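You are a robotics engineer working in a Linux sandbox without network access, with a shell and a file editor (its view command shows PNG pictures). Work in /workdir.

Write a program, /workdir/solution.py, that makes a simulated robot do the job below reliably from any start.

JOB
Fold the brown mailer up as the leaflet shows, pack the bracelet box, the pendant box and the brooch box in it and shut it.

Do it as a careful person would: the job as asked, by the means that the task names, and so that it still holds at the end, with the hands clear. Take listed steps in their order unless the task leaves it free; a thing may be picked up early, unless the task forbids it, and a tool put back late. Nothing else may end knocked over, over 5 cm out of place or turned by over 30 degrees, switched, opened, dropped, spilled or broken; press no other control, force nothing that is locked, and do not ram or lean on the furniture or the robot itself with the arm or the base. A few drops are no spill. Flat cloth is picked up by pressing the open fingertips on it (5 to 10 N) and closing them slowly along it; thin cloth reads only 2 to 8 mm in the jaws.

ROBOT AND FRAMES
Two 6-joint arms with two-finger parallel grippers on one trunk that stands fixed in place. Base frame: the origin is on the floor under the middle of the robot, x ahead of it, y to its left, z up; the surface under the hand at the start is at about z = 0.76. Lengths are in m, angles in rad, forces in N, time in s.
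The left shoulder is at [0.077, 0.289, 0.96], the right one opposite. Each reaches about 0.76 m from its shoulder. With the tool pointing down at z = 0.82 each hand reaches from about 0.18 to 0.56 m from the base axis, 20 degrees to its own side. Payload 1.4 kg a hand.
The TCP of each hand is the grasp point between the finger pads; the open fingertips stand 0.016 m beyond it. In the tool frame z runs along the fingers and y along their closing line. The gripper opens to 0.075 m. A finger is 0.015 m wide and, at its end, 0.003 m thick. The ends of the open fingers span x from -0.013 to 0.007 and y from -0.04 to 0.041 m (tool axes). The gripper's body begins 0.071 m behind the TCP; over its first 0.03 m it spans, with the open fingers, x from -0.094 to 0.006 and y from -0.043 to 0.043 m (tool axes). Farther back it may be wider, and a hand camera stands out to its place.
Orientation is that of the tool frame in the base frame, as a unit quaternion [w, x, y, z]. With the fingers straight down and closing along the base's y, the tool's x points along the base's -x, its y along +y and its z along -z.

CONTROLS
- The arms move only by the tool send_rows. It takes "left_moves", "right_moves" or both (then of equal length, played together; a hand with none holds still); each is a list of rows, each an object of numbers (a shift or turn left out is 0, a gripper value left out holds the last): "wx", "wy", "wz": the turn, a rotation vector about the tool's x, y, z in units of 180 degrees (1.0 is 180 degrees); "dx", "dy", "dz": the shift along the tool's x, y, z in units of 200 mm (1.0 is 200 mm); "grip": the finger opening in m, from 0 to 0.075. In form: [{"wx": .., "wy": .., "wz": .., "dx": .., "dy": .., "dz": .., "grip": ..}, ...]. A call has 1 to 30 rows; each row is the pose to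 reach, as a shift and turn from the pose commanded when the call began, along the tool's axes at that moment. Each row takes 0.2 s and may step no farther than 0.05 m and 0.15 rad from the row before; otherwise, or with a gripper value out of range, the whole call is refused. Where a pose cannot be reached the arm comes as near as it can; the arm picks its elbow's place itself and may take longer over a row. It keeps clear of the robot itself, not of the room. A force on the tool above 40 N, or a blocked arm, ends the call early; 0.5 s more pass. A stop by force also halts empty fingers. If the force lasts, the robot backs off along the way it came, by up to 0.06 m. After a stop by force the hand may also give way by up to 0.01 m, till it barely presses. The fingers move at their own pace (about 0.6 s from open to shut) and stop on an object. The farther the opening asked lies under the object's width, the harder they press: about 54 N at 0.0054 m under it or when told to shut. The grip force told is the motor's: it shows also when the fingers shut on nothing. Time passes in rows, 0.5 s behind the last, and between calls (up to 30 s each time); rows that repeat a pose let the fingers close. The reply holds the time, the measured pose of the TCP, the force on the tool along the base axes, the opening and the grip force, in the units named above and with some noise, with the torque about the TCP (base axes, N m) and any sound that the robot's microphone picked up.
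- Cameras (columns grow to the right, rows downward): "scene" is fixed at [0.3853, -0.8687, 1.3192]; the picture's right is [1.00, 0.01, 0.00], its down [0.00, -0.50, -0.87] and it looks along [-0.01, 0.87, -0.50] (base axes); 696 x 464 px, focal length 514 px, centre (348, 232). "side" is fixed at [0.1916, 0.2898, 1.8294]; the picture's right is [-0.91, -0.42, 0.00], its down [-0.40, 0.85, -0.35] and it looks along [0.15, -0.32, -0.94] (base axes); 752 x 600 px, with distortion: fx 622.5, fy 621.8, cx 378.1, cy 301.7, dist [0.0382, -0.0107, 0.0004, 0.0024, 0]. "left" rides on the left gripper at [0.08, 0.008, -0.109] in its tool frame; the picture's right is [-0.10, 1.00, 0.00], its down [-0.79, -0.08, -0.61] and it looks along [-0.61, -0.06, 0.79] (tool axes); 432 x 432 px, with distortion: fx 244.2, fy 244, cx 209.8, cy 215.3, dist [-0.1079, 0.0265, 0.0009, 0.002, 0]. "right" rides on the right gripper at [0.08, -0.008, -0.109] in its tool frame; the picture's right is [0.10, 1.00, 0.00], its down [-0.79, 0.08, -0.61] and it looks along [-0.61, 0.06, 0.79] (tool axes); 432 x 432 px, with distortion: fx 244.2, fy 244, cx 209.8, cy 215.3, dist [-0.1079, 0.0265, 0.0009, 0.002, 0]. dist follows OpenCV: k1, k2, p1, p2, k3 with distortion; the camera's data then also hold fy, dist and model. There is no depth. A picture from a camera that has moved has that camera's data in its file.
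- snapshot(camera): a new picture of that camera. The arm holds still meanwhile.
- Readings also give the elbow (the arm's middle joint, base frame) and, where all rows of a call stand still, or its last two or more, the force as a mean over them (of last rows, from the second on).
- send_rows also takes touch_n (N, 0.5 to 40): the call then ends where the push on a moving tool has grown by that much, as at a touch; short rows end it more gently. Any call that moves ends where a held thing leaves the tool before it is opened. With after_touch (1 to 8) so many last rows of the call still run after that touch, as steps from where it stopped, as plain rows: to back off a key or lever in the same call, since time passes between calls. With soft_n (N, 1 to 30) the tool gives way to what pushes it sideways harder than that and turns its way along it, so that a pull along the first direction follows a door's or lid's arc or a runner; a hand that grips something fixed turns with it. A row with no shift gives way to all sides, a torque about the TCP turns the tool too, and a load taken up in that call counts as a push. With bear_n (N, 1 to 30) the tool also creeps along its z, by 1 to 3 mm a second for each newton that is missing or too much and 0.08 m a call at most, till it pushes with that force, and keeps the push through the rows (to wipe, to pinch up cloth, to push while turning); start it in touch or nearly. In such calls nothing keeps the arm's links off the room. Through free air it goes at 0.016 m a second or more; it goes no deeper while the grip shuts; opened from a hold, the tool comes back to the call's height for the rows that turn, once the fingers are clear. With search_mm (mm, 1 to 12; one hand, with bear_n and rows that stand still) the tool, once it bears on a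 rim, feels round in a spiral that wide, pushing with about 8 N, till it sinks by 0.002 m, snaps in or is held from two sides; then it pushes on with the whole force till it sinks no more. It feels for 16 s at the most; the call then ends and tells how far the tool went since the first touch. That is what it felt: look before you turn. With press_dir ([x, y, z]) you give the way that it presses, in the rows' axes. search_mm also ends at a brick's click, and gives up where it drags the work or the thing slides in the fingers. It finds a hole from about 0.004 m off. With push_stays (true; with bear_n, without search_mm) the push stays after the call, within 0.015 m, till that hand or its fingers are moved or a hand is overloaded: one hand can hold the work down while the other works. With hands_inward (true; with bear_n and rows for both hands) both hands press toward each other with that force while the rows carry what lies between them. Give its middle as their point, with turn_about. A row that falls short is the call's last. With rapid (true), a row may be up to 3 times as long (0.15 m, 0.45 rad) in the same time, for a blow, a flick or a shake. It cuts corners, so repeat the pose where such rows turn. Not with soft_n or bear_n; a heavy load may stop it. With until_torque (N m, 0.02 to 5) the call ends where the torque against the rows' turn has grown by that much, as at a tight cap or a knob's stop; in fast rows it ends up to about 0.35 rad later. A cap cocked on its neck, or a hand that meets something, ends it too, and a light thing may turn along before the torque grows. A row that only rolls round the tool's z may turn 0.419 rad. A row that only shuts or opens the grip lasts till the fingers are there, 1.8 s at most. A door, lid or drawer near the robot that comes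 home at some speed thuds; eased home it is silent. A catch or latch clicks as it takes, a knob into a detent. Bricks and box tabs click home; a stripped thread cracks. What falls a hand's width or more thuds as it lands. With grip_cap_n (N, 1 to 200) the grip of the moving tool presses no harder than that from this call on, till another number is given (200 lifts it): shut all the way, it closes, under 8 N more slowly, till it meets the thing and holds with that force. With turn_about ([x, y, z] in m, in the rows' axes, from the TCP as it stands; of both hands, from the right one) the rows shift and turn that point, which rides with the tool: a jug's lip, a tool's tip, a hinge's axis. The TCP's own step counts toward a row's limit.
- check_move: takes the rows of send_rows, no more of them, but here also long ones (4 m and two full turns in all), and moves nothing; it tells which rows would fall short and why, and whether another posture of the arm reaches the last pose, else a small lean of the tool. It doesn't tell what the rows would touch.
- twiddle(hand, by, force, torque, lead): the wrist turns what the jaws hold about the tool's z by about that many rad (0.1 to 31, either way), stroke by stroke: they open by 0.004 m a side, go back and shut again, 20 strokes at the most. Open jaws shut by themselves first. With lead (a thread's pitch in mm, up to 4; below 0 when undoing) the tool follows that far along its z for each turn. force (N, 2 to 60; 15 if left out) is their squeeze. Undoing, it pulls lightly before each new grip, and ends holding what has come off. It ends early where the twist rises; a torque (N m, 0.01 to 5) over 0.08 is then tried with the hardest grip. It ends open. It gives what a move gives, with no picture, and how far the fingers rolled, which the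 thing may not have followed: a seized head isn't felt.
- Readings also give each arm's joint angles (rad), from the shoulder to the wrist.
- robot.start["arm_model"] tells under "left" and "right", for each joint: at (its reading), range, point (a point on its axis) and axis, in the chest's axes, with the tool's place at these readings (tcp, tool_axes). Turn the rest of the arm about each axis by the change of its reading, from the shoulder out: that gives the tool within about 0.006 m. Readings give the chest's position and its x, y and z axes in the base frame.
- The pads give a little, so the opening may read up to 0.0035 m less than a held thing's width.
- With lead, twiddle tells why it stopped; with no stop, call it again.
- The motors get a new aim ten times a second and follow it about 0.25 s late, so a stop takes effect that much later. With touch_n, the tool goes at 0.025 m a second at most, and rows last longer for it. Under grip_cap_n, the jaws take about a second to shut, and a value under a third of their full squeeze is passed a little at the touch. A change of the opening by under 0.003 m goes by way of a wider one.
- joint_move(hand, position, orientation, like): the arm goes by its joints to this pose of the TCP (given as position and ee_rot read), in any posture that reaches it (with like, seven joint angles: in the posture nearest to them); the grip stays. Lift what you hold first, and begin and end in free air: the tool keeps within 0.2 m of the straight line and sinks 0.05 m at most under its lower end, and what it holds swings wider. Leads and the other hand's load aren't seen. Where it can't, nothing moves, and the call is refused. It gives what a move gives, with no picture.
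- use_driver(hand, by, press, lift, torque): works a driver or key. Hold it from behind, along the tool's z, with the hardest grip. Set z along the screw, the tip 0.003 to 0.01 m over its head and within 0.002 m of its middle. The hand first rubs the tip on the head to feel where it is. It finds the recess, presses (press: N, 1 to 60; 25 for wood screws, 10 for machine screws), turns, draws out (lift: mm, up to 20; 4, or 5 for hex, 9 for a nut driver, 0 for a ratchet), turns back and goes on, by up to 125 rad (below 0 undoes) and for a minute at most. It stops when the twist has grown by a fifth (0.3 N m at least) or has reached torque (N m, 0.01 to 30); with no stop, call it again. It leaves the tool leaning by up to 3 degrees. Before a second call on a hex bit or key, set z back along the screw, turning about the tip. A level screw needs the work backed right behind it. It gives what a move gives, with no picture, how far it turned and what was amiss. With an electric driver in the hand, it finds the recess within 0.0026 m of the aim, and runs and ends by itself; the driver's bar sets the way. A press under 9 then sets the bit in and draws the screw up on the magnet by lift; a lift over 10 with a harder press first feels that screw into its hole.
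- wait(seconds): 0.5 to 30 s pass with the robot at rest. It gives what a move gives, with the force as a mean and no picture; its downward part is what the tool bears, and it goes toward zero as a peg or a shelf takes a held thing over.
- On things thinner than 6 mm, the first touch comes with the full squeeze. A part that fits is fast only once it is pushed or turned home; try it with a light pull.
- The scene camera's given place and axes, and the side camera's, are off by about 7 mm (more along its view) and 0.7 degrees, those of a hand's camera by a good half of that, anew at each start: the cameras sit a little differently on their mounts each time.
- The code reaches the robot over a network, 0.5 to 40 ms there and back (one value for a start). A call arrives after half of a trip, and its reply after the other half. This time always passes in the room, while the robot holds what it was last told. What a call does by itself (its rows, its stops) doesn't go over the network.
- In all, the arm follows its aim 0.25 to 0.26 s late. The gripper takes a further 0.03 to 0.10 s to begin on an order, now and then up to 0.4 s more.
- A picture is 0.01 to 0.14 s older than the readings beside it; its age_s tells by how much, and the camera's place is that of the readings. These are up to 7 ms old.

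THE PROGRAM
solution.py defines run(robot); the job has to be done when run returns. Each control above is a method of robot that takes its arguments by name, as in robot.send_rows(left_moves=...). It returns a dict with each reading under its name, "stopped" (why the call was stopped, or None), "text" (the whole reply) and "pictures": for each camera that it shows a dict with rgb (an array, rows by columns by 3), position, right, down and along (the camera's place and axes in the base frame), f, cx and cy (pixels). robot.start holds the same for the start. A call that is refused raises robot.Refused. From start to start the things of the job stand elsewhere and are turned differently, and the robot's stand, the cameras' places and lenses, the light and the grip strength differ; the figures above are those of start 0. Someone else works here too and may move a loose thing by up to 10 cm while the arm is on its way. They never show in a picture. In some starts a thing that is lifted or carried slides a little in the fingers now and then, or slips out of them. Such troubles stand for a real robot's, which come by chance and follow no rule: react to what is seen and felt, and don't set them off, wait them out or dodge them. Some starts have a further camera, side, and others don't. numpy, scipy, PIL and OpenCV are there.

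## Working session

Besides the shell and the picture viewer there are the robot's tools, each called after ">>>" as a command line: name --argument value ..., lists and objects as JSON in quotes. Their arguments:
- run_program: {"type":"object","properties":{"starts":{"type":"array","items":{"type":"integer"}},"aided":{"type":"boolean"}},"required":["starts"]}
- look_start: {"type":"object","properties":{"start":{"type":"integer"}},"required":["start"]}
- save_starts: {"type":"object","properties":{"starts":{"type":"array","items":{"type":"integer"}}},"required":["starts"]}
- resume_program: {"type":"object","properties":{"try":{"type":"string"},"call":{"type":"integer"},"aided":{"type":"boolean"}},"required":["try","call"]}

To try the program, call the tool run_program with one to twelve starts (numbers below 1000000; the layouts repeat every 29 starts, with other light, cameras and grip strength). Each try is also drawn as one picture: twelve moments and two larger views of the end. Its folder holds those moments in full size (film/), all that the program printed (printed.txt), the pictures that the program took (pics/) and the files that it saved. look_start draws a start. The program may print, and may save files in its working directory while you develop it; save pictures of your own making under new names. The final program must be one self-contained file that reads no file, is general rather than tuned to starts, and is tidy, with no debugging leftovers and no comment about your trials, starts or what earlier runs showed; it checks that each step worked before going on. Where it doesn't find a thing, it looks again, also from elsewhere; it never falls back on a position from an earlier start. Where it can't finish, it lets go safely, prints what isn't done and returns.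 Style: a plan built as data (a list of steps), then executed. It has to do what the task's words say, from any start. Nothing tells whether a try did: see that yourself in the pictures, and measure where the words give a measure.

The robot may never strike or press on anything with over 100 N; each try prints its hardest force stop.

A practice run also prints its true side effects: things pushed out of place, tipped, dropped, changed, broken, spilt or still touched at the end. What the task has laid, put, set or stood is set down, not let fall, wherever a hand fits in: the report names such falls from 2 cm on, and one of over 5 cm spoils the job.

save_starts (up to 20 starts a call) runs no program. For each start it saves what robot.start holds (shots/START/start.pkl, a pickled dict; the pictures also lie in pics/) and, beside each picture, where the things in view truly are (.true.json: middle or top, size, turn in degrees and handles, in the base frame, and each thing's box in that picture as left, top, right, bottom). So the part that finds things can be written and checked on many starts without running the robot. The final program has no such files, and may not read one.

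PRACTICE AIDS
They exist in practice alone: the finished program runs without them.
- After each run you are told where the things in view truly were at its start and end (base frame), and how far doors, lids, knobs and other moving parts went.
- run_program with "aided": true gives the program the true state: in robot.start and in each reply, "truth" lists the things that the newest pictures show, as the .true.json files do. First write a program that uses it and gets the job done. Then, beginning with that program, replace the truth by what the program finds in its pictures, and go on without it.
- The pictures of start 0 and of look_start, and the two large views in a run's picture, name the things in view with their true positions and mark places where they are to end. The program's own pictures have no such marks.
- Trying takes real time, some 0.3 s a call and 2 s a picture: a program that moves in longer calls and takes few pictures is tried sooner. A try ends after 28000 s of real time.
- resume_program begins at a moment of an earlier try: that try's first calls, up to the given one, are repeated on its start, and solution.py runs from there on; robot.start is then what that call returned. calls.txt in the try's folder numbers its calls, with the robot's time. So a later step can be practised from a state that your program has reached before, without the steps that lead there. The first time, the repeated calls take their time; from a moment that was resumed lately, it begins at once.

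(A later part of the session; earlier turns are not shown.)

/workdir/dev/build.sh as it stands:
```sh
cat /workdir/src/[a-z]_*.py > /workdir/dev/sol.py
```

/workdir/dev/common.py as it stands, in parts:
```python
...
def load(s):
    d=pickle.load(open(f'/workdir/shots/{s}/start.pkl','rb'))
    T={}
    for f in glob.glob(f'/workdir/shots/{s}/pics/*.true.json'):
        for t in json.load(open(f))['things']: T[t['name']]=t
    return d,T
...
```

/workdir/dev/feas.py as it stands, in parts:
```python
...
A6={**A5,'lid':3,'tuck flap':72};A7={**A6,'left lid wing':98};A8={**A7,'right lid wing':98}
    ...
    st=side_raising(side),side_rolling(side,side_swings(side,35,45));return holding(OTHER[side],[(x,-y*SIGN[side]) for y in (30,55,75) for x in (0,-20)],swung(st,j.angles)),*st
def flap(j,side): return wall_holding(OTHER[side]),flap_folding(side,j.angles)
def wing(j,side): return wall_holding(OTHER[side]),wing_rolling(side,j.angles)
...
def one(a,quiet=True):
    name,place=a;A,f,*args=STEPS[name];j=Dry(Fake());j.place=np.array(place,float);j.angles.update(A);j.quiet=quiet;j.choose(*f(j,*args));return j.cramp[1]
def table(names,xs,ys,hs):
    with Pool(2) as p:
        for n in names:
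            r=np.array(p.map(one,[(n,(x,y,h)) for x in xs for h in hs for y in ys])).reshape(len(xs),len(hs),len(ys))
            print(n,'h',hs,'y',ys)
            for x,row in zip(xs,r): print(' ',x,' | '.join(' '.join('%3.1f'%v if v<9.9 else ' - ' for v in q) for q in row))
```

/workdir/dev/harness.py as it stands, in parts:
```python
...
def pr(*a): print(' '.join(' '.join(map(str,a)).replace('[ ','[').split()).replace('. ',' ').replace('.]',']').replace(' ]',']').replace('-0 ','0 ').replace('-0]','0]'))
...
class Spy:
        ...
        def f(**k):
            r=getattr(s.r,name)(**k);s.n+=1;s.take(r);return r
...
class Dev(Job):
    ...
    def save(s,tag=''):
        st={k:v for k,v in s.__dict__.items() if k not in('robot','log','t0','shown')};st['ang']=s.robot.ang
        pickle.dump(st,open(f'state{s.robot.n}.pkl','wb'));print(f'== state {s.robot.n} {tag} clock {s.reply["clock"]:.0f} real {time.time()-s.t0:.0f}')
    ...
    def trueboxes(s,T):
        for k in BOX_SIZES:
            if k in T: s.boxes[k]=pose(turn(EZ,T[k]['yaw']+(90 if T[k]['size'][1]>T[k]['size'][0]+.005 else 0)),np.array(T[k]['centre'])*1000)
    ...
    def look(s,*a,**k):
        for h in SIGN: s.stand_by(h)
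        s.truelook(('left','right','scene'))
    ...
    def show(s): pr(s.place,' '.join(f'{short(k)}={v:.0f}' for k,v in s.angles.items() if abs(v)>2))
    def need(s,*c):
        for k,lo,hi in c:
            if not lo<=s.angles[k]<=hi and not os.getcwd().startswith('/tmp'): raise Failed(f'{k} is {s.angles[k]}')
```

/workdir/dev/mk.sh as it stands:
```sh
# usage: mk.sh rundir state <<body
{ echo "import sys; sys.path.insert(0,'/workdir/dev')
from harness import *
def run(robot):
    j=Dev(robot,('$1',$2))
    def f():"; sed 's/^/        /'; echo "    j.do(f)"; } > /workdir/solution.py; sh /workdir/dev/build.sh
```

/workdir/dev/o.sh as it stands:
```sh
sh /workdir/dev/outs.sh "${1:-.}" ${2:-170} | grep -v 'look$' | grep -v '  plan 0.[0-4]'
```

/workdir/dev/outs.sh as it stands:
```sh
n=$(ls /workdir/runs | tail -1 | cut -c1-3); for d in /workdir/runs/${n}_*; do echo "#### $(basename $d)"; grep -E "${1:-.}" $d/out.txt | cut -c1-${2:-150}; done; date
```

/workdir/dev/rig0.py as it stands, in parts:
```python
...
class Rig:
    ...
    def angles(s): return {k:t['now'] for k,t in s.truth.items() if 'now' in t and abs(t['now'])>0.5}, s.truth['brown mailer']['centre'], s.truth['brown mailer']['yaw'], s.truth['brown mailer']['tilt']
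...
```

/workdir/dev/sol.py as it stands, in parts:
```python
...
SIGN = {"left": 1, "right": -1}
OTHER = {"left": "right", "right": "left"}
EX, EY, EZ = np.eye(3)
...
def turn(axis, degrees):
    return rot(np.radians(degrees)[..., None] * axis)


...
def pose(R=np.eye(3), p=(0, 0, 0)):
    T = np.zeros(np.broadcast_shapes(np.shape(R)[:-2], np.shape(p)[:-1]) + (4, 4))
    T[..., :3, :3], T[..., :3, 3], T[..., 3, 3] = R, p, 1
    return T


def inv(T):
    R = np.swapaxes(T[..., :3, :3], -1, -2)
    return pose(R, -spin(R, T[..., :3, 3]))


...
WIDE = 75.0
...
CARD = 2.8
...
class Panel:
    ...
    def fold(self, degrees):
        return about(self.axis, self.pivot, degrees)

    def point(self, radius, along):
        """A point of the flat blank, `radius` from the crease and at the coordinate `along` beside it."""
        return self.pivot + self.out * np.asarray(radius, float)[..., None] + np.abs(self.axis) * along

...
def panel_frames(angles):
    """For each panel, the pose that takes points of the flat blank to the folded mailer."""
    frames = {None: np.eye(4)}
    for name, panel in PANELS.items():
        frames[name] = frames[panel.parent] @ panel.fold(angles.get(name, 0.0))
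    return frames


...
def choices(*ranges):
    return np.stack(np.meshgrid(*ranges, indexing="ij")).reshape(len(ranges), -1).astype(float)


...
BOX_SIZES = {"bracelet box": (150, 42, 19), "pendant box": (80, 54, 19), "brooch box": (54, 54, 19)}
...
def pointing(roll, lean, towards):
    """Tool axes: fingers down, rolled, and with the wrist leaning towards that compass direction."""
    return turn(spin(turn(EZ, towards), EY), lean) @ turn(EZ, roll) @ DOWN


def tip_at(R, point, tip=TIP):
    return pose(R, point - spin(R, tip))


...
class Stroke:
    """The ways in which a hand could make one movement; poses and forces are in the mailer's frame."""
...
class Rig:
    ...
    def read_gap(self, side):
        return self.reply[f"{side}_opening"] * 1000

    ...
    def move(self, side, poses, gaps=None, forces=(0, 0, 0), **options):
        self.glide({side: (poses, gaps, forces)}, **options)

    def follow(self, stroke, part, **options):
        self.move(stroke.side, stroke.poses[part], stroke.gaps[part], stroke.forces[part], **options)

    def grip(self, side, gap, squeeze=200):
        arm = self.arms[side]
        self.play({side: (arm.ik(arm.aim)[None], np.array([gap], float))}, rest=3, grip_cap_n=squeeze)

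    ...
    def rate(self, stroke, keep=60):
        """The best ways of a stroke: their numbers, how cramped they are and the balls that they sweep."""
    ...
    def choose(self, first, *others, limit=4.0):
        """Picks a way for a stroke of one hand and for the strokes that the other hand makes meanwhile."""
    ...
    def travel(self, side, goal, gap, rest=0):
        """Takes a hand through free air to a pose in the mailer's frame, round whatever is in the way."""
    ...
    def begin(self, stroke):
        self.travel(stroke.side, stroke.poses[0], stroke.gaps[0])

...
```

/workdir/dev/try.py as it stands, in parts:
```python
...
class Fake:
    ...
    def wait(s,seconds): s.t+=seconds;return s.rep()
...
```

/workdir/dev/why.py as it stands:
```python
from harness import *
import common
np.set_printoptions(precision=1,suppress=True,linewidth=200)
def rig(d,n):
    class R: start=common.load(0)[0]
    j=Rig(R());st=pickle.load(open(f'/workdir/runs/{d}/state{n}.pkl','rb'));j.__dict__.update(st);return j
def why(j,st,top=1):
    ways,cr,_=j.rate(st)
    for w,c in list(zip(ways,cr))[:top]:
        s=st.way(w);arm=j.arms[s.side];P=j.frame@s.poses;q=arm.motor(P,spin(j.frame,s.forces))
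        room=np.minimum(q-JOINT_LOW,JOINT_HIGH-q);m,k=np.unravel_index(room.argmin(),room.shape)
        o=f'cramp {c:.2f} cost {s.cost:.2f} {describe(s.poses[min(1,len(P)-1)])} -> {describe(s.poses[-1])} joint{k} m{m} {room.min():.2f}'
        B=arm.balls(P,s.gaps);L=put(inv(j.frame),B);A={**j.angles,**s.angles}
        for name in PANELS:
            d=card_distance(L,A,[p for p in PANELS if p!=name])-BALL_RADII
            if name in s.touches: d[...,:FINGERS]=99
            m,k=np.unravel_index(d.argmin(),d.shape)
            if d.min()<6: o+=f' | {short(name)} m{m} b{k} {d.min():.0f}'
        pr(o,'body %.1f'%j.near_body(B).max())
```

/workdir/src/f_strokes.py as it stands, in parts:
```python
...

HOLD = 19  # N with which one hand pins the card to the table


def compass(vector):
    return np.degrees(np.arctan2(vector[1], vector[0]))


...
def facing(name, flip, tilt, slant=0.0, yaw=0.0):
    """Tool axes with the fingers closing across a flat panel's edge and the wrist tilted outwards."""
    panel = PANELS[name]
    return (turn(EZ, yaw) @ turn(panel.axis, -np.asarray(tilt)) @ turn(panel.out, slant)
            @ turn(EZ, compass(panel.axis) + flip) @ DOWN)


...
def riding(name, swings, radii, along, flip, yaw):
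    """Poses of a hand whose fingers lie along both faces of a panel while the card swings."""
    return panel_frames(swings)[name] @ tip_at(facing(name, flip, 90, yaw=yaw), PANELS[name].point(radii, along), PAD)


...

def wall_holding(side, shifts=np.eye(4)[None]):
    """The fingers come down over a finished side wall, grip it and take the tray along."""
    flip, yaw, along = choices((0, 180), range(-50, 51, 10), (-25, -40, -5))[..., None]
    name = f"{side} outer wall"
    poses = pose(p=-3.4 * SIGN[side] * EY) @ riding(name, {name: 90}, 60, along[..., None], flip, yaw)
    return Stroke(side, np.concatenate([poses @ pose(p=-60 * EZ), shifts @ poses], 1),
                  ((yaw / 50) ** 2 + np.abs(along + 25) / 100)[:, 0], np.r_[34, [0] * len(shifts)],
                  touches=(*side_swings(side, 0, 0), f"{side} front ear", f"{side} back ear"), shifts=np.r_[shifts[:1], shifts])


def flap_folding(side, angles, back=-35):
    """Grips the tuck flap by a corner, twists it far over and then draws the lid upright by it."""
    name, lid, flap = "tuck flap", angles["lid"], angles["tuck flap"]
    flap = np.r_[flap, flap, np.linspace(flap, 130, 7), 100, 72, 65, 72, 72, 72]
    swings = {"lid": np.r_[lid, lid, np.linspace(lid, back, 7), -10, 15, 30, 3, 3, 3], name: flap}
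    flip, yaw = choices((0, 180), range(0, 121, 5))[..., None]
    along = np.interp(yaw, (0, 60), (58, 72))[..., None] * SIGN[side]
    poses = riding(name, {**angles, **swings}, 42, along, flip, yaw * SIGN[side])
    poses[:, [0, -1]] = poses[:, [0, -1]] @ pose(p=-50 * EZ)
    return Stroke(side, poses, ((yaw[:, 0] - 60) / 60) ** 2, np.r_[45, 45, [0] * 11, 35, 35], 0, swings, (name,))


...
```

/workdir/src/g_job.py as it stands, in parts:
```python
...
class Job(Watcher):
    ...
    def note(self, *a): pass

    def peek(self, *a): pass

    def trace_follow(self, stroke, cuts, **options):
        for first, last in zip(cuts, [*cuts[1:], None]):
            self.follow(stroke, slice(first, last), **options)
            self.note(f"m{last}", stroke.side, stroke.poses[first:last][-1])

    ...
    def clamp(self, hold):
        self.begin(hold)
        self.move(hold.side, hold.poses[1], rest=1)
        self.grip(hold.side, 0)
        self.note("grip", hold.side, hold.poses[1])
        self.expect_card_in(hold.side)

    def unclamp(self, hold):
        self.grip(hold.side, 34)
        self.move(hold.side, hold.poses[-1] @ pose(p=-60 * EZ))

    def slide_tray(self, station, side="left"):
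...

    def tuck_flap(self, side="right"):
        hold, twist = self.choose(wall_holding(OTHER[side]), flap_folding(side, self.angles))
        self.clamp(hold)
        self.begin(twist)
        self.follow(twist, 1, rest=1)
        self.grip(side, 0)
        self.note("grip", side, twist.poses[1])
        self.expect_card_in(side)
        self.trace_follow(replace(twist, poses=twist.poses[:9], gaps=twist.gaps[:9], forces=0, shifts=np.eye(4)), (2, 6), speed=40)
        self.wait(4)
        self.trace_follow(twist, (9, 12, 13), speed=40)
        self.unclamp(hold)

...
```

```bash
cd /workdir; sh dev/o.sh
```

```text
#### 060_start24
262 grip l tip[-26 104 43] F[0 0 0] gap 8.4 lag[-0.3 -0.8 1.8] fw=88.3 rfe=89.6 lfe=89.6 row=89.7 low=89.9 rwt=80.0 lwt=79.0 riw=99.3 bw=85.3 liw=101.3 rbe=89.6 lbe=89.6 
263 slid l tip[8 97 43] F[2 0 -1] gap 8.4 lag[-2 0.7 2] off[25 -7.6 -4.7]
270 look lwt=78.2
[449.5 132.5 -7.4] fw=88 bw=85 l=-30 lfe=90 lbe=90 low=90 lwt=78 liw=101 llw=3 rfe=90 rbe=90 row=90 rwt=80 riw=99
== state 270  clock 547 real 23
273 grip l tip[-26 105 43] F[0 0 0] gap 8.4 lag[-0.2 -0.2 1.6] liw=102.0
276 grip r tip[168 -52 209] F[1 1 -1] gap 2.0 lag[-0.9 0.2 -1.8] tf=0.9
277 m6 r tip[130 -51 212] F[-2 -1 -2] gap 2.0 lag[-2 1.4 1.9] tf=62.9
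   TEXT 278 the left forearm leant on something, up to 7 N ['stopped', 'text', 'clock', 'the left forearm leant on something, up to 7 N', 'truth', 'pictures']
278 mNone r tip[114 -52 174] F[0 0 -3] gap 2.0 lag[-2.1 0.4 2.7] bw=84.0 tf=128.0
   TEXT 280 the left wrist leant on something, up to 12 N ['stopped', 'text', 'clock', 'the left wrist leant on something, up to 12 N', 'truth', 'pictures']
280 m12 r tip[10 -66 199] F[-12 -4 -4] gap 2.0 lag[32 -13.4 9.7] lwt=77.3 liw=102.9 l=-1.2 tf=98.2 off[-25.4 -7.6 -10.4] e2
   TEXT 281 the left wrist leant on something, up to 35 N ['stopped', 'text', 'clock', 'the left wrist leant on something, up to 35 N', 'hardest press of base, trunk or a
   TEXT 281 hardest press of base, trunk or arm so far: 35 N ['stopped', 'text', 'clock', 'the left wrist leant on something, up to 35 N', 'hardest press of base, trunk o
281 m13 r tip[40 -54 213] F[4 12 5] gap 2.4 lag[0.5 -1.9 -2.2] lwt=72.7 liw=107.4 l=5.2 tf=85.5 off[-11 -9 1.3] e19 TILT 7
   TEXT 282 the left wrist leant on something, up to 34 N ['stopped', 'text', 'clock', 'the left wrist leant on something, up to 34 N', 'hardest press of base, trunk or a
   TEXT 282 hardest press of base, trunk or arm so far: 35 N ['stopped', 'text', 'clock', 'the left wrist leant on something, up to 34 N', 'hardest press of base, trunk o
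282 mNone r tip[ 34 -101 212] F[-1 0 1] lag[-1 0.9 -4.6] l=4.3 tf=87.3 off[-10.5 -10 0] e13 TILT 6
   TEXT 283 the left wrist leant on something, up to 5 N ['stopped', 'text', 'clock', 'the left wrist leant on something, up to 5 N', 'hardest press of base, trunk or arm
   TEXT 283 hardest press of base, trunk or arm so far: 35 N ['stopped', 'text', 'clock', 'the left wrist leant on something, up to 5 N', 'hardest press of base, trunk or
   TEXT 284 hardest press of base, trunk or arm so far: 35 N ['stopped', 'text', 'clock', 'hardest press of base, trunk or arm so far', 'truth', 'pictures']
   TEXT 285 hardest press of base, trunk or arm so far: 35 N ['stopped', 'text', 'clock', 'hardest press of base, trunk or arm so far', 'truth', 'pictures']
   TEXT 286 hardest press of base, trunk or arm so far: 35 N ['stopped', 'text', 'clock', 'hardest press of base, trunk or arm so far', 'truth', 'pictures']
289 look bw=84.7 llw=1.2 l=-7.3 tf=74.2
[433.9 130.7 -8.8] fw=88 bw=85 l=-7 tf=74 lfe=90 lbe=90 low=90 lwt=72 liw=107 rfe=90 rbe=90 row=90 rwt=80 riw=99
== state 289  clock 592 real 136
   TEXT 290 hardest press of base, trunk or arm so far: 35 N ['stopped', 'text', 'clock', 'hardest press of base, trunk or arm so far', 'truth', 'pictures']
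   TEXT 291 hardest press of base, trunk or arm so far: 35 N ['stopped', 'text', 'clock', 'hardest press of base, trunk or arm so far', 'truth', 'pictures']
   TEXT 292 hardest press of base, trunk or arm so far: 35 N ['stopped', 'text', 'clock', 'hardest press of base, trunk or arm so far', 'truth', 'pictures']
292 grip l tip[-35 105 43] F[1 0 0] gap 8.4 lag[-1.2 0.1 0.6] l=-8.6
   TEXT 293 hardest press of base, trunk or arm so far: 35 N ['stopped', 'text', 'clock', 'hardest press of base, trunk or arm so far', 'truth', 'pictures']
   TEXT 294 hardest press of base, trunk or arm so far: 35 N ['stopped', 'text', 'clock', 'hardest press of base, trunk or arm so far', 'truth', 'pictures']
294 m5 r tip[ 75 -137 135] F[-2 1 1] lag[4.3 -1.7 -2.3] rlw=11.1 off[-2.3 1 -0.9] e17
   TEXT 295 hardest press of base, trunk or arm so far: 35 N ['stopped', 'text', 'clock', 'hardest press of base, trunk or arm so far', 'truth', 'pictures']
295 m8 r tip[ 73 -112 138] F[-1 3 0] lag[3.6 -1.9 -1.1] l=16.7 rlw=12.8 off[-3.8 2.5 -1.4] e4
   TEXT 296 hardest press of base, trunk or arm so far: 35 N ['stopped', 'text', 'clock', 'hardest press of base, trunk or arm so far', 'truth', 'pictures']
296 m11 r tip[77 -77 139] F[-1 3 0] lag[4.6 -2.3 -0.1] rlw=18.2 off[-3 7.7 -0.7] e4
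   TEXT 297 hardest press of base, trunk or arm so far: 35 N ['stopped', 'text', 'clock', 'hardest press of base, trunk or arm so far', 'truth', 'pictures']
297 mNone r tip[83 -53 136] F[0 1 -1] lag[0.1 -0.6 -1.4] l=12.3 rlw=7.0 tf=73.4 off[-3 4.8 -1] e4
   TEXT 298 hardest press of base, trunk or arm so far: 35 N ['stopped', 'text', 'clock', 'hardest press of base, trunk or arm so far', 'truth', 'pictures']
298 grip r tip[83 -53 135] F[-1 1 -1] gap 0.0 rlw=9.1 off[-3 4.5 -1] e4
   TEXT 299 hardest press of base, trunk or arm so far: 35 N ['stopped', 'text', 'clock', 'hardest press of base, trunk or arm so far', 'truth', 'pictures']
300 dwelt r tip[83 -53 135] F[-1 1 -1] off[-3 4.3 -1] e5
   TEXT 301 hardest press of base, trunk or arm so far: 35 N ['stopped', 'text', 'clock', 'hardest press of base, trunk or arm so far', 'truth', 'pictures']
   TEXT 302 hardest press of base, trunk or arm so far: 35 N ['stopped', 'text', 'clock', 'hardest press of base, trunk or arm so far', 'truth', 'pictures']
302 off lwt=71.9 liw=108.2 l=15.1 rlw=7.6 off[-5.9 -1.6 -2.2]
   TEXT 303 hardest press of base, trunk or arm so far: 35 N ['stopped', 'text', 'clock', 'hardest press of base, trunk or arm so far', 'truth', 'pictures']
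   TEXT 304 hardest press of base, trunk or arm so far: 35 N ['stopped', 'text', 'clock', 'hardest press of base, trunk or arm so far', 'truth', 'pictures']
   TEXT 305 hardest press of base, trunk or arm so far: 35 N ['stopped', 'text', 'clock', 'hardest press of base, trunk or arm so far', 'truth', 'pictures']
   TEXT 306 hardest press of base, trunk or arm so far: 35 N ['stopped', 'text', 'clock', 'hardest press of base, trunk or arm so far', 'truth', 'pictures']
   TEXT 307 hardest press of base, trunk or arm so far: 35 N ['stopped', 'text', 'clock', 'hardest press of base, trunk or arm so far', 'truth', 'pictures']
310 look rwt=90.4 bw=88.0 liw=107.4 llw=-2.9 l=3.5 rlw=3.0 e28
[468.8 99.3 3.6] fw=88 bw=88 l=4 tf=74 lfe=90 lbe=90 low=90 lwt=72 liw=107 llw=-3 rfe=90 rbe=90 row=90 rwt=90 riw=99 rlw=3
== state 310  clock 638 real 238
end clock 638 real 238 cpu 4
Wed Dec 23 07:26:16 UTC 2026
```

```bash
cd /workdir; sed -i "s/if l and not l.startswith(('left','right','chest','clock','stopped in','truth')) and not r.get('pictures'): print('   TEXT',s.n,l\[:100\],.*$/if l and not l.startswith(('left','right','chest','clock','stopped in','truth','hardest')) and not r.get('pictures'): print('   TEXT',s.n,l[:100])/" dev/harness.py; grep -n TEXT dev/harness.py; ls runs/060_start24/film; cd dev; python3 -c "
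from common import *
fs=sorted(glob.glob('/workdir/runs/060_start24/film/*.png'));print([ (f[-14:],cv2.imread(f).shape) for f in fs][:3])"
```

```text
28:            if l and not l.startswith(('left','right','chest','clock','stopped in','truth','hardest')) and not r.get('pictures'): print('   TEXT',s.n,l[:100])
00_356s.png
01_375s.png
02_418s.png
03_441s.png
04_464s.png
05_490s.png
06_532s.png
07_547s.png
08_577s.png
09_592s.png
10_638s.png
11_638s.png
[('lm/00_356s.png', (400, 640, 3)), ('lm/01_375s.png', (400, 640, 3)), ('lm/02_418s.png', (400, 640, 3))]
```

View /workdir/runs/060_start24/film.png

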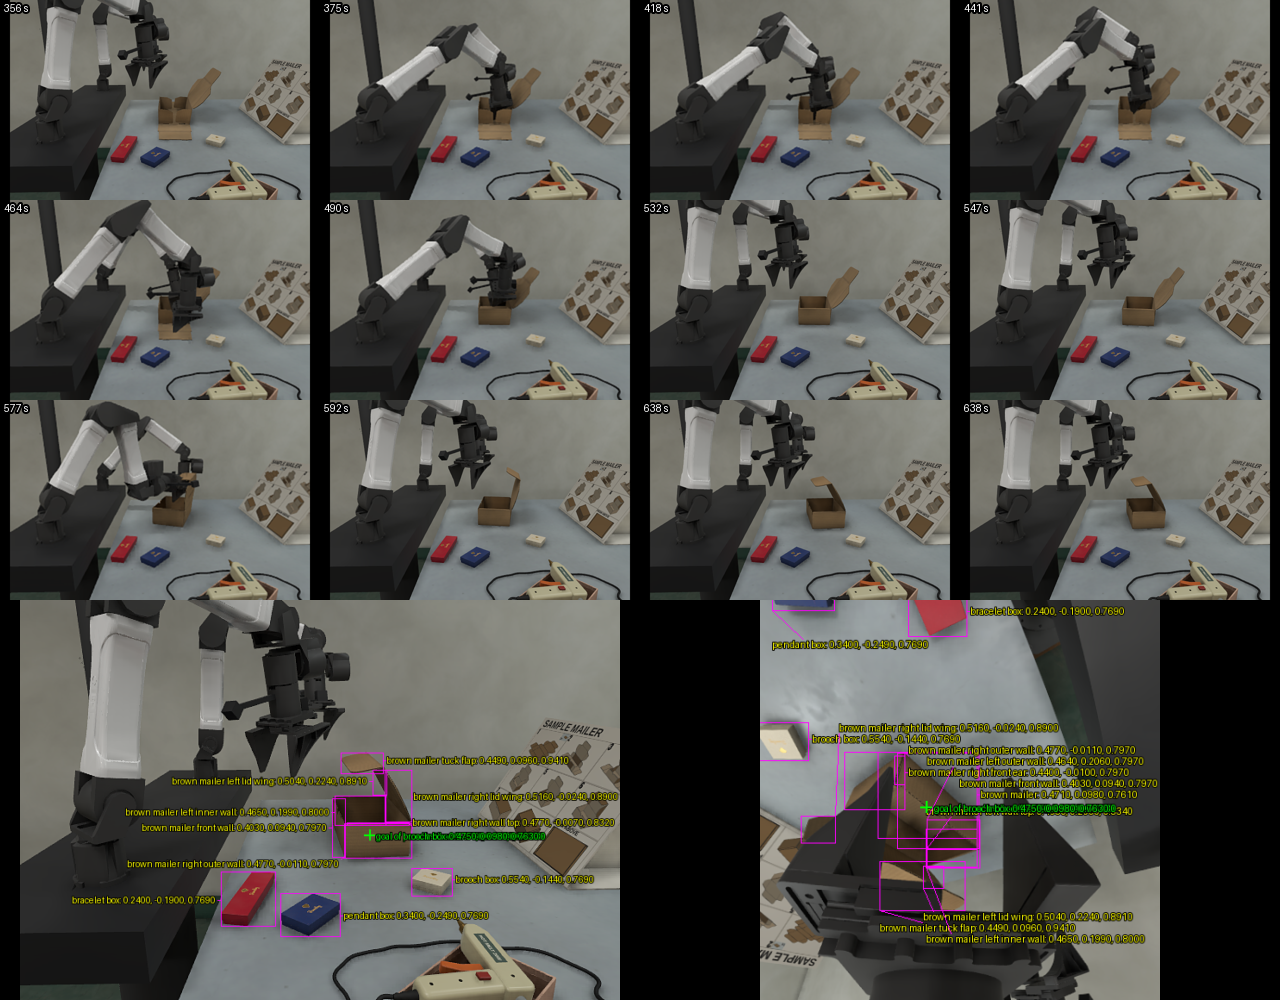

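```bash
cd /workdir; python3 - <<'E'
p='src/f_strokes.py';s=open(p).read()
s+='''

def grasps(name):
    """Poses of a hand, in a box's own frame, whose fingers close across the box, and what they cost."""
    length, width, height = BOX_SIZES[name]
    roll, slant, along = choices(range(0, 360, 90 if length == width else 180), range(-20, 61, 10), (0, -.1, .1))
    points = np.outer(along * length, EX) + (4 - height / 2) * EZ
    return tip_at(pointing(roll, slant, roll + 180), points), ((slant - 15) / 40) ** 2 + 4 * np.abs(along)


def carrying(side, name, origin, targets, costs):
    """Grips a box, and sets it down at one of the targets."""
    held, cost = grasps(name)
    grasp, target = choices(range(len(held)), range(len(targets))).astype(int)
    pick, drop = origin @ held[grasp], targets[target] @ held[grasp]
    poses = np.stack([pose(p=45 * EZ) @ pick, pick, pose(p=90 * EZ) @ drop, pose(p=30 * EZ) @ drop, drop], 1)
    return Stroke(side, poses, cost[grasp] + costs[target], np.r_[WIDE, WIDE, [BOX_SIZES[name][1] + 4] * 3],
                  touches=(name, "table"))


def berths(name):
    """Where a box goes in the tray; it is tilted a little, so that the fingers stay clear of the wall."""
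    (x, y), (_, width, height) = BERTHS[name], BOX_SIZES[name]
    tilt = np.array([6, 9, 12, 15, 18.0])
    rise = (height * np.cos(np.radians(tilt)) + width * np.sin(np.radians(tilt))) / 2
    return pose(turn(EY, -np.sign(x) * tilt) @ turn(EZ, 90), (x, y, CARD) + np.outer(rise, EZ)), (tilt / 18) ** 2
'''
s=s.replace('''HOLD = 19  # N with which one hand pins the card to the table
''','''HOLD = 19  # N with which one hand pins the card to the table
BERTHS = {"bracelet box": (-32, 0), "pendant box": (27, -38), "brooch box": (27, 45)}
''')
open(p,'w').write(s)
E
sh dev/build.sh; cd dev; cat > q.py <<'E'
from why import *
j=rig('059_start24',259)
for n in range(29):
    T=common.load(n)[1];j.boxes={};Dev.trueboxes(j,T);o=[]
    for k,w in j.boxes.items():
        held,c=grasps(k);pick=inv(j.frame)@w@held
        st=Stroke('right',np.stack([pose(p=45*EZ)@pick,pick],1),c,75,touches=(k,'table'))
        a=j.rate(st)[1].min();b=j.rate(carrying('right',k,inv(j.frame)@w,*berths(k)))[1].min()
        o.append(f'({w[0,3]:.0f},{w[1,3]:.0f},{compass(w[:,0])%180:.0f}) {min(a,99):.1f} {min(b,99):.1f}')
    print(n,' | '.join(o))
j=rig('059_start24',259)
for k,w in j.boxes.items(): why(j,carrying('right',k,inv(j.frame)@w,*berths(k)))
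E
python3 q.py
```

```text
0 (285,-262,32) 0.0 23.6 | (448,-231,4) 0.0 0.6 | (523,-143,108) 0.0 5.4
1 (277,-234,111) 0.0 0.8 | (542,-219,166) 0.0 29.4 | (622,-70,115) 0.0 66.2
2 (416,-166,39) 0.0 23.6 | (664,-203,129) 28.0 28.0 | (714,-74,179) 8.8 65.6
3 (253,-237,164) 0.0 23.6 | (504,-268,0) 0.0 0.6 | (415,-192,176) 0.0 1.7
4 (299,-135,169) 0.0 21.4 | (472,-121,177) 0.0 21.4 | (317,-227,89) 0.0 7.5
5 (332,-202,156) 0.0 23.2 | (534,-173,170) 0.0 0.6 | (640,-115,165) 0.0 9.1
6 (347,-279,114) 0.0 0.8 | (569,-270,153) 0.0 0.6 | (655,-147,137) 0.0 1.7
7 (390,-381,81) 0.0 0.8 | (591,-266,63) 0.0 0.6 | (476,-246,68) 0.0 1.7
8 (369,-268,64) 0.0 14.6 | (484,-264,95) 0.0 0.6 | (666,-130,75) 0.0 65.6
9 (321,-153,31) 0.0 23.6 | (542,-93,111) 35.4 37.9 | (537,9,153) 5.3 10.5
10 (306,-150,144) 0.0 4.0 | (476,-173,83) 0.0 2.7 | (612,-91,83) 0.0 1.7
11 (313,-217,166) 0.0 5.3 | (560,-208,164) 0.0 29.4 | (514,-111,17) 0.0 5.4
12 (386,-273,155) 0.0 0.8 | (545,-133,32) 0.0 29.4 | (679,-99,42) 0.0 9.1
13 (376,-179,64) 0.0 23.6 | (534,-211,16) 0.0 23.4 | (612,-78,26) 0.0 65.6
14 (433,-267,72) 0.0 6.5 | (613,-197,84) 65.3 65.3 | (736,-108,119) 46.8 59.8
15 (420,87,122) 6.5 68.3 | (633,147,98) 65.6 72.9 | (610,493,27) 65.6 65.6
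16 (458,-196,158) 0.0 23.6 | (615,-215,154) 0.0 66.2 | (654,-71,48) 0.0 65.6
17 (359,-227,169) 0.0 0.8 | (516,-91,2) 0.0 0.6 | (612,-141,0) 0.0 5.4
18 (361,-212,162) 0.0 23.6 | (542,-242,129) 0.0 0.6 | (648,-141,171) 0.0 9.1
19 (301,-331,122) 0.0 0.8 | (608,-258,40) 0.0 0.6 | (478,-177,165) 0.0 5.4
20 (432,-206,3) 0.0 0.8 | (389,-80,89) 0.0 7.3 | (292,-125,60) 0.0 8.8
21 (254,-276,13) 0.0 39.4 | (405,-211,36) 0.0 0.6 | (535,-281,133) 0.0 5.4
22 (309,-252,26) 0.0 23.6 | (566,-39,58) 3.5 66.2 | (560,-223,36) 0.0 65.6
23 (240,-223,97) 0.3 5.3 | (395,-303,76) 0.0 0.7 | (504,-256,70) 0.0 9.7
24 (240,-190,79) 0.0 3.4 | (340,-249,52) 0.0 0.6 | (554,-144,145) 0.0 5.4
25 (343,-247,120) 0.0 2.5 | (469,-247,3) 0.0 0.6 | (485,-64,46) 0.0 5.4
26 (378,-278,106) 0.0 1.1 | (571,-132,62) 0.0 66.2 | (675,-184,143) 0.0 9.1
27 (236,-221,84) 1.1 15.8 | (340,-196,64) 0.0 17.7 | (554,-189,168) 0.0 5.4
28 (328,-269,110) 0.0 0.8 | (602,-285,157) 0.0 66.2 | (596,-166,43) 0.0 1.7
cramp 3.37 cost 0.25 r82 l30 t-98 @[-169 -339 4] -> r88 l31 t-80 @[-33 0 9] joint2 m2 0.15 | f m4 b1 3 | fw m4 b14 -1 body 2.7
cramp 0.68 cost 0.39 r55 l30 t-125 @[-67 -393 4] -> r92 l31 t-105 @[28 -38 11] joint2 m2 0.49 | f m4 b0 3 | bw m4 b15 5 | l m4 b15 5 body 0.0
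cramp 5.38 cost 1.54 r-32 l30 t148 @[137 -274 4] -> r95 l35 t-118 @[29 40 15] joint2 m2 0.07 | f m4 b0 2 | row m4 b47 -2 | rwt m4 b47 -5 | riw m4 b47 -5 body 0.0
```

```bash
cd /workdir; python3 - <<'E'
p='src/f_strokes.py';s=open(p).read()
s=s.replace('''{"bracelet box": (-32, 0), "pendant box": (27, -38), "brooch box": (27, 45)}''','''{"bracelet box": (-30, 0), "pendant box": (28, 37), "brooch box": (28, -48)}''')
s=s[:s.index('def flap_folding')]+'''def flap_twisting(side, angles, lid, flap, radius=42):
    """Grips the tuck flap by a corner, and leads both it and the lid through these angles."""
    name = "tuck flap"
    swings = {"lid": np.r_[[angles["lid"]] * 2, lid], name: np.r_[[angles[name]] * 2, flap]}
    flip, yaw = choices((0, 180), range(0, 126, 5))[..., None]
    along = np.interp(yaw, (0, 60, 120), (58, 72, 92))[..., None] * SIGN[side]
    poses = riding(name, {**angles, **swings}, radius, along, flip, yaw * SIGN[side])
    poses[:, 0] = poses[:, 0] @ pose(p=-55 * EZ)
    return Stroke(side, poses, ((yaw[:, 0] - 60) / 80) ** 2, np.r_[36, np.zeros(np.size(lid) + 1)], 0, swings, (name,))


def wing_rolling(side, angles):
    """One finger swings a lid wing round while the other stays behind the lid, until they pinch both."""
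    name, panel = f"{side} lid wing", PANELS[f"{side} lid wing"]
    wing = np.r_[angles[name] - 20, np.linspace(angles[name] - 20, 168, 13)]
    points = put(panel.fold(wing), panel.point(46, 210) - 3 * EZ)
    points[0] += 40 * panel.out
    gaps = np.maximum(points[:, 2] - 1.5 + np.interp(wing, (100, 140), (12, 0)), 0)
    flip, yaw = choices((0, 180), range(-60, 11, 5))[..., None]
    axes = facing(name, flip, 90, yaw=yaw * SIGN[side] + 0 * wing)
    finger = np.zeros(axes.shape[:-1]) + (3, 0, 14.5)
    finger[..., 1] = np.sign(axes[..., 2, 1]) * (gaps / 2 + 1.5)
    poses = panel_frames(angles)["lid"] @ tip_at(axes, points, finger)
    return Stroke(side, poses, (yaw[:, 0] / 50) ** 2, gaps, 0, {**angles, name: wing}, (name, "lid"))


def carrying(side, name, origin, targets, costs):
    """Grips a box across its width, and sets it down at one of the targets."""
    length, width, height = BOX_SIZES[name]
    alike = pose(turn(EZ, np.arange(0, 360, 90 if length == width else 180)))
    first, flip, target, slant, along = choices(range(len(alike)), (0, 180), range(len(targets)),
                                                (-20, 0, 10, 20, 30, 45), (0, min(length / 2 - 22, 14)))
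    held = tip_at(pointing(0, slant, 180), (4 - height / 2) * EZ - np.outer(along, EX))
    pick, drop = origin @ alike[first.astype(int)] @ held, targets[target.astype(int)] @ pose(turn(EZ, flip)) @ held
    poses = np.stack([pose(p=60 * EZ) @ pick, pick, pose(p=100 * EZ) @ drop, pose(p=30 * EZ) @ drop, drop], 1)
    return Stroke(side, poses, ((slant - 10) / 40) ** 2 + along / 100 + costs[target.astype(int)],
                  np.r_[WIDE, WIDE, [width + 4] * 3], touches=(name, "floor", "table"))


def berths(name):
    """Where a box goes in the tray; it is tilted a little, so that the fingers stay clear of the wall."""
    (x, y), (_, width, height) = BERTHS[name], BOX_SIZES[name]
    tilt = np.array([6, 9, 12, 15, 18.0])
    rise = (height * np.cos(np.radians(tilt)) + width * np.sin(np.radians(tilt))) / 2
    return pose(turn(EY, -np.sign(x) * tilt) @ turn(EZ, 90), (x, y, CARD) + np.outer(rise, EZ)), (tilt / 20) ** 2
'''
open(p,'w').write(s)
p='src/g_job.py';s=open(p).read()
s=s[:s.index('    def tuck_flap')]+'''    def carry(self, name, stroke):
        side, width = stroke.side, BOX_SIZES[name][1]
        self.begin(stroke)
        self.follow(stroke, 1, rest=1)
        self.grip(side, 0, 30)
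        self.note("grip", side, stroke.poses[1])
        held = inv(self.frame @ stroke.poses[1]) @ self.boxes.pop(name)
        self.carried[side] = name, held
        self.move(side, stroke.poses[0])
        self.travel(side, stroke.poses[2], 0)
        self.move(side, stroke.poses[3:], rest=2)
        self.note("grip down", side, stroke.poses[4])
        self.carried.clear()
        self.boxes[name] = self.frame @ stroke.poses[4] @ held
        self.move(side, stroke.poses[4], self.read_gap(side))
        self.grip(side, width + 6)
        self.move(side, stroke.poses[3:1:-1])

    def pack(self, name):
        stroke, = self.choose(carrying("right", name, inv(self.frame) @ self.boxes[name], *berths(name)))
        self.carry(name, stroke)

    def tuck_flap(self, side="right"):
        lid = np.r_[np.linspace(self.angles["lid"], -32, 7)[1:], -10, 15, 30, 0]
        flap = np.r_[np.linspace(self.angles["tuck flap"], 130, 7)[1:], 100, 75, 68, 74]
        twist = flap_twisting(side, self.angles, lid, flap)
        hold, twist = self.choose(wall_holding(OTHER[side], swings={"lid": 30, "tuck flap": 70}), twist)
        self.clamp(hold)
        self.clamp(twist)
        self.follow(twist, slice(2, 8), speed=40, rest=15)
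        self.note("top", side, twist.poses[7])
        self.trace_follow(twist, (8, 11), speed=40)
        self.unclamp(twist)
        self.unclamp(hold)

    def lid_wing(self, side):
        upright = {"lid": 90 - self.angles["back wall"], "tuck flap": 75}
        hold, roll = self.choose(flap_twisting(OTHER[side], self.angles, *upright.values()),
                                 wing_rolling(side, {**self.angles, **upright}))
        self.clamp(hold)
        self.follow(hold, 2)
        self.begin(roll)
        self.trace_follow(roll, (1, 5, 8, 11), speed=40)
        self.grip(side, 0)
        self.note("grip", side)
        self.wait(8)
        self.peek("scene")
        self.note("dwelt", side)
        self.follow(roll, slice(None, 6, -1), speed=40)
        self.move(side, roll.poses[7] @ pose(p=-40 * EZ))
        self.note("off")
        self.unclamp(hold)
'''
open(p,'w').write(s)
p='src/f_strokes.py';s=open(p).read()
s=s.replace("def wall_holding(side, shifts=np.eye(4)[None]):","def wall_holding(side, shifts=np.eye(4)[None], swings=()):").replace("np.r_[34, [0] * len(shifts)],\n","np.r_[34, [0] * len(shifts)], angles=dict(swings),\n")
open(p,'w').write(s)
E
sh dev/mk.sh 059_start24 259 <<'E'
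for k in BOX_SIZES:
    j.pack(k);j.look();w=inv(j.frame)@j.boxes[k];pr(k,w[:3,3],compass(w[:,0]))
j.save()
j.slide_tray((450,120,-3));j.look();j.show();j.save()
j.tuck_flap();j.look();j.show();j.save()
j.need(('tuck flap',50,90))
if os.getcwd().startswith('/tmp'): j.angles.update({'lid':0,'tuck flap':74})
j.lid_wing('right');j.look();j.show();j.save()
E
python3 dev/try.py 24; cd dev; cat > q.py <<'E'
from why import *
j=rig('059_start24',259)
for n in range(29):
    T=common.load(n)[1];j.boxes={};Dev.trueboxes(j,T);o=[]
    for k,w in j.boxes.items():
        b=j.rate(carrying('right',k,inv(j.frame)@w,*berths(k)))[1].min()
        o.append(f'{min(b,9):.1f}')
    print(n,' '.join(o),end=' | ')
E
python3 q.py
```

```text
  plan 3.03 3.37 r r82 l30 t-98 @[-169 -339    4]
bracelet box [-30 0 14.4431] 89.99999999999999
  plan 3.11 4.06 r r55 l30 t-125 @[ -75 -404    4]
pendant box [28 37 18.9644] 89.99999999999999
  plan 1.33 1.60 r r58 l20 t-122 @[ 142 -277    4]
brooch box [28 -48 16.4068] -1.051904776894443e-15
== state 301  clock 70 real 1
  plan 0.00 0.00 l r0 l0 t-180 @[-26 105  41]
[450 120 -3] fw=88 bw=85 l=-30 lfe=90 lbe=90 low=90 lwt=79 liw=100 llw=4 rfe=90 rbe=90 row=90 rwt=80 riw=99
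== state 312  clock 87 real 1
FAILED 312 there is no room for the hands ['tuck_flap', 'choose', 'choose']
end clock 87 real 2 cpu 3
 robot time 90
0 9.0 2.9 0.0 | 1 0.5 2.9 1.5 | 2 0.0 9.0 9.0 | 3 9.0 2.9 0.0 | 4 9.0 2.9 0.0 | 5 1.5 2.9 7.8 | 6 0.0 2.9 7.8 | 7 0.0 2.9 0.0 | 8 0.0 2.9 7.8 | 9 1.5 9.0 9.0 | 10 2.1 2.9 0.5 | 11 7.3 2.9 0.0 | 12 0.0 2.9 7.9 | 13 0.0 2.9 0.1 | 14 0.0 9.0 9.0 | 15 6.3 9.0 9.0 | 16 0.0 2.9 7.8 | 17 0.0 2.9 0.1 | 18 0.0 2.9 7.8 | 19 0.0 2.9 0.0 | 20 0.0 2.9 0.0 | 21 9.0 2.9 0.0 | 22 4.9 3.8 0.0 | 23 0.2 2.9 0.0 | 24 3.0 2.9 0.0 | 25 0.0 2.9 0.1 | 26 0.0 2.9 8.5 | 27 3.6 2.9 0.0 | 28 0.0 2.9 0.1 | 
```

```bash
cd /workdir/dev; cat > q.py <<'E'
from why import *
j=rig('059_start24',259)
for k,w in j.boxes.items(): why(j,carrying('right',k,inv(j.frame)@w,*berths(k)))
j.boxes={};j.place=np.array([450,120,-3.])
why(j,wall_holding('left',swings={"lid": 30, "tuck flap": 70}))
why(j,wall_holding('left',swings={"lid": 0, "tuck flap": 70}))
why(j,flap_twisting('right',j.angles,[-30]*6,np.linspace(0,130,7)[1:]))
j.angles['tuck flap']=74
for h in SIGN: why(j,flap_twisting(h,j.angles,5,75));why(j,wing_rolling(h,{**j.angles,'lid':5}))
E
python3 q.py
```

```text
cramp 3.03 cost 0.34 r82 l30 t-98 @[-169 -339 4] -> r88 l31 t-80 @[-31 0 9] joint2 m2 0.07 | fw m4 b14 1 body 2.7
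cramp 3.11 cost 0.95 r55 l30 t-125 @[-75 -404 4] -> r94 l33 t-114 @[29 23 14] joint2 m2 0.10 | row m4 b47 -2 | rwt m4 b47 -2 | riw m4 b47 1 body 0.0
cramp 0.28 cost 0.27 r-32 l20 t148 @[142 -277 4] -> r92 l22 t-113 @[29 -48 11] joint2 m2 0.11 | bw m4 b15 5 | l m4 b15 5 body 0.0
cramp 4.27 cost 1.20 r0 l50 t-180 @[10 105 48] -> r0 l50 t-180 @[10 105 48] joint2 m0 0.49 | tf m1 b34 -4 body 0.0
cramp 0.00 cost 0.36 r0 l30 t-180 @[-16 105 44] -> r0 l30 t-180 @[-16 105 44] joint2 m0 0.86 body 0.0
cramp 1.48 cost 0.14 r55 l90 t-90 @[170 -62 212] -> r-175 l90 t-90 @[105 -62 175] joint2 m1 0.05 | rlw m7 b44 2 body 0.0
cramp 0.00 cost 0.00 r-111 l63 t114 @[128 55 201] -> r-134 l82 t124 @[43 55 209] joint5 m0 0.23 body 0.0
cramp 62.13 cost 1.44 r-90 l30 t91 @[89 139 143] -> r-90 l30 t91 @[67 51 143] joint2 m0 -0.74 | tf m12 b21 -10 body 0.0
cramp 0.00 cost 0.00 r113 l67 t-110 @[127 -55 202] -> r138 l83 t-119 @[41 -55 210] joint3 m2 0.60 body 0.0
cramp 0.26 cost 0.00 r90 l90 t-90 @[ 92 -137 145] -> r90 l90 t-90 @[67 -51 145] joint4 m0 0.16 | tf m13 b13 5 body 0.0
```

```bash
cd /workdir; python3 - <<'E'
p='src/f_strokes.py';s=open(p).read()
s=s.replace('''"pendant box": (28, 37), "brooch box": (28, -48)''','''"pendant box": (28, 26), "brooch box": (28, -53)''').replace("(-20, 0, 10, 20, 30, 45), (0, min(length / 2 - 22, 14))","(-20, 0, 10, 17, 24, 32, 45), (0, min(length / 2 - 22, 14))")
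open(p,'w').write(s)
p='dev/feas.py';s=open(p).read()
a=s.index('def flap(');b=s.index('STEPS=')
s=s[:a]+'''def flap(j,side): return wall_holding(OTHER[side],swings={'lid':-15}),flap_twisting(side,j.angles,[-30]*6,np.linspace(0,122,7)[1:])
def wing(j,side):
    u={'lid':5,'tuck flap':62};return flap_twisting(OTHER[side],j.angles,*u.values()),wing_rolling(side,{**j.angles,**u})
def shut(j,side): return flap_twisting(side,j.angles,[0,20,40,55,62,70],[70,75,90,106,106,98],22),
A5['lid']=-25
for A in A6,A7,A8: A.update({'lid':-12,'tuck flap':66})
A7['left lid wing']=A8['left lid wing']=A8['right lid wing']=91
'''+s[b:]
open(p,'w').write(s)
E
sh dev/build.sh; cd dev; cat > q.py <<'E'
from feas import *
if __name__=='__main__':
    table(['flapR','wingL','wingR','shutL','shutR'],(390,420,450),(20,80,140),(-6,3,12))
    for n in 'shutL','shutR': one((n,(420,80,3)),False)
E
time python3 q.py
```

```text
flapR h (-6, 3, 12) y (20, 80, 140)
  390 0.4 0.1 0.1 | 2.1 0.4 0.1 |  -  2.0 0.5
  420 0.1 0.1 0.1 | 2.1 0.5 0.1 |  -   -   - 
  450 0.4 0.1 0.1 |  -  0.5 0.5 |  -   -   - 
wingL h (-6, 3, 12) y (20, 80, 140)
  390 0.3 0.8 2.6 | 0.3 0.2 0.6 | 1.6 0.2 0.2
  420 0.5 1.5 4.9 | 0.3 0.3 0.9 | 1.7 0.2 0.2
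  450 1.0 4.6  -  | 0.2 0.4 1.5 | 1.7 0.2 0.3
wingR h (-6, 3, 12) y (20, 80, 140)
  390 1.7 0.3 0.3 | 0.3 1.7 0.3 | 0.5 0.2 1.2
  420 1.7 0.3 0.3 | 0.2 1.5 0.4 | 1.1 0.5 0.8
  450 1.7 0.4 0.3 | 0.2 1.1 0.5 |  -   -   - 
shutL h (-6, 3, 12) y (20, 80, 140)
  390  -   -   -  |  -   -   -  |  -   -   - 
  420  -   -   -  |  -   -   -  |  -   -   - 
  450  -   -   -  |  -   -   -  |  -   -   - 
shutR h (-6, 3, 12) y (20, 80, 140)
  390  -   -   -  |  -   -   -  |  -   -   - 
  420  -   -   -  |  -   -   -  |  -   -   - 
  450  -   -   -  |  -   -   -  |  -   -   - 
   [160.57 160.76] l r-148 l93 t86 @[ 75  64 212] 0.1s
    left joint (-1.3, 1, 3) [-1.1 -1.3 -1.  -0.5  0.1  0.1  0.1  0.1] plate (123.78, 4, 38) table (-10.42, 7, 40) [('front wall', (-3.88, 7, 8)), ('left front ear', (2.44, 7, 9)), ('left outer wall', (-0.13, 6, 12)), ('left wall top', (0.38, 6, 12)), ('left inner wall', (-1.12, 7, 9)), ('left lid wing', (-0.61, 6, 7))] arm 
   [15.24 15.38] r r-36 l90 t-90 @[ 75 -62 213] 0.1s
    right joint (-0.17, 0, 5) [-0.2 -0.2  0.1  0.2  0.2  0.1  0.  -0. ] plate (114.79, 7, 52) table (-5.19, 7, 37) [('lid', (0.45, 6, 5)), ('right lid wing', (0.37, 5, 7))] arm 
real	0m59.744s
user	1m17.241s
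sys	0m29.424s
```

```bash
cd /workdir; python3 - <<'E'
p='src/f_strokes.py';s=open(p).read()
a=s.index('def carrying')
s=s[:a]+'''def flap_tucking(side, angles):
    """Grips the side of the tuck flap, lowers the lid by it and leads the flap in behind the front wall."""
    name, back = "tuck flap", angles["back wall"] - 90
    lean = back + angles["lid"]
    lean = np.r_[lean, np.linspace(lean, 56, 6), 63, 67, 71]
    swings = {"lid": lean - back, name: np.interp(lean, (min(lean[0], 50), 56, 63, 71), (angles[name], 110, 109, 94))}
    flip, yaw = choices((0, 180), (95, 100, 105))[..., None]
    poses = riding(name, {**angles, **swings}, 30, 95 * SIGN[side], flip, yaw * SIGN[side])
    poses[:, 0] = poses[:, 0] @ pose(p=-45 * EZ)
    return Stroke(side, poses, (yaw[:, 0] - 95) / 20, np.r_[26, [0] * 9], 0, swings, (name, "lid", f"{side} lid wing"))


'''+s[a:]
open(p,'w').write(s)
p='dev/feas.py';s=open(p).read()
s=s.replace("flap_twisting(side,j.angles,[0,20,40,55,62,70],[70,75,90,106,106,98],22),","flap_tucking(side,{**j.angles,'lid':8}),")
open(p,'w').write(s)
E
sh dev/build.sh; cd dev; cat > q.py <<'E'
from feas import *
if __name__=='__main__':
    table(['shutR'],(420,450,480),(20,80,140),(-25,-15,-6,3))
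    table(['shutL'],(420,450,480),(20,80,140),(3,12,22,32))
    one(('shutR',(420,100,2)),False)
E
time python3 q.py
```

```text
shutR h (-25, -15, -6, 3) y (20, 80, 140)
  420 5.0 2.6 1.2 | 8.7 1.5 0.7 |  -  5.8 1.9 |  -   -  6.3
  450 2.6 1.2 0.6 | 6.4 1.4 0.8 |  -  5.9 2.2 |  -   -  6.6
  480 1.1 0.6 0.5 | 5.7 1.5 0.8 |  -  6.0 2.5 |  -   -  6.9
shutL h (3, 12, 22, 32) y (20, 80, 140)
  420  -   -   -  |  -   -   -  |  -   -   -  | 8.9  -   - 
  450  -   -   -  |  -   -   -  | 7.0  -   -  | 5.0  -   - 
  480  -   -   -  |  -   -   -  | 4.0 7.4  -  | 2.5 5.9 8.9
   [8.01 8.01] r r-11 l91 t-85 @[ 17 -75 210] 0.0s
    right joint (-0.05, 0, 5) [-0.   0.1  0.2  0.2  0.2  0.3  0.3  0.3  0.3  0.3] plate (122.18, 9, 52) table (-3.68, 9, 37) [('front wall', (6.5, 9, 1))] arm 
real	0m0.862s
user	0m1.151s
sys	0m0.092s
```

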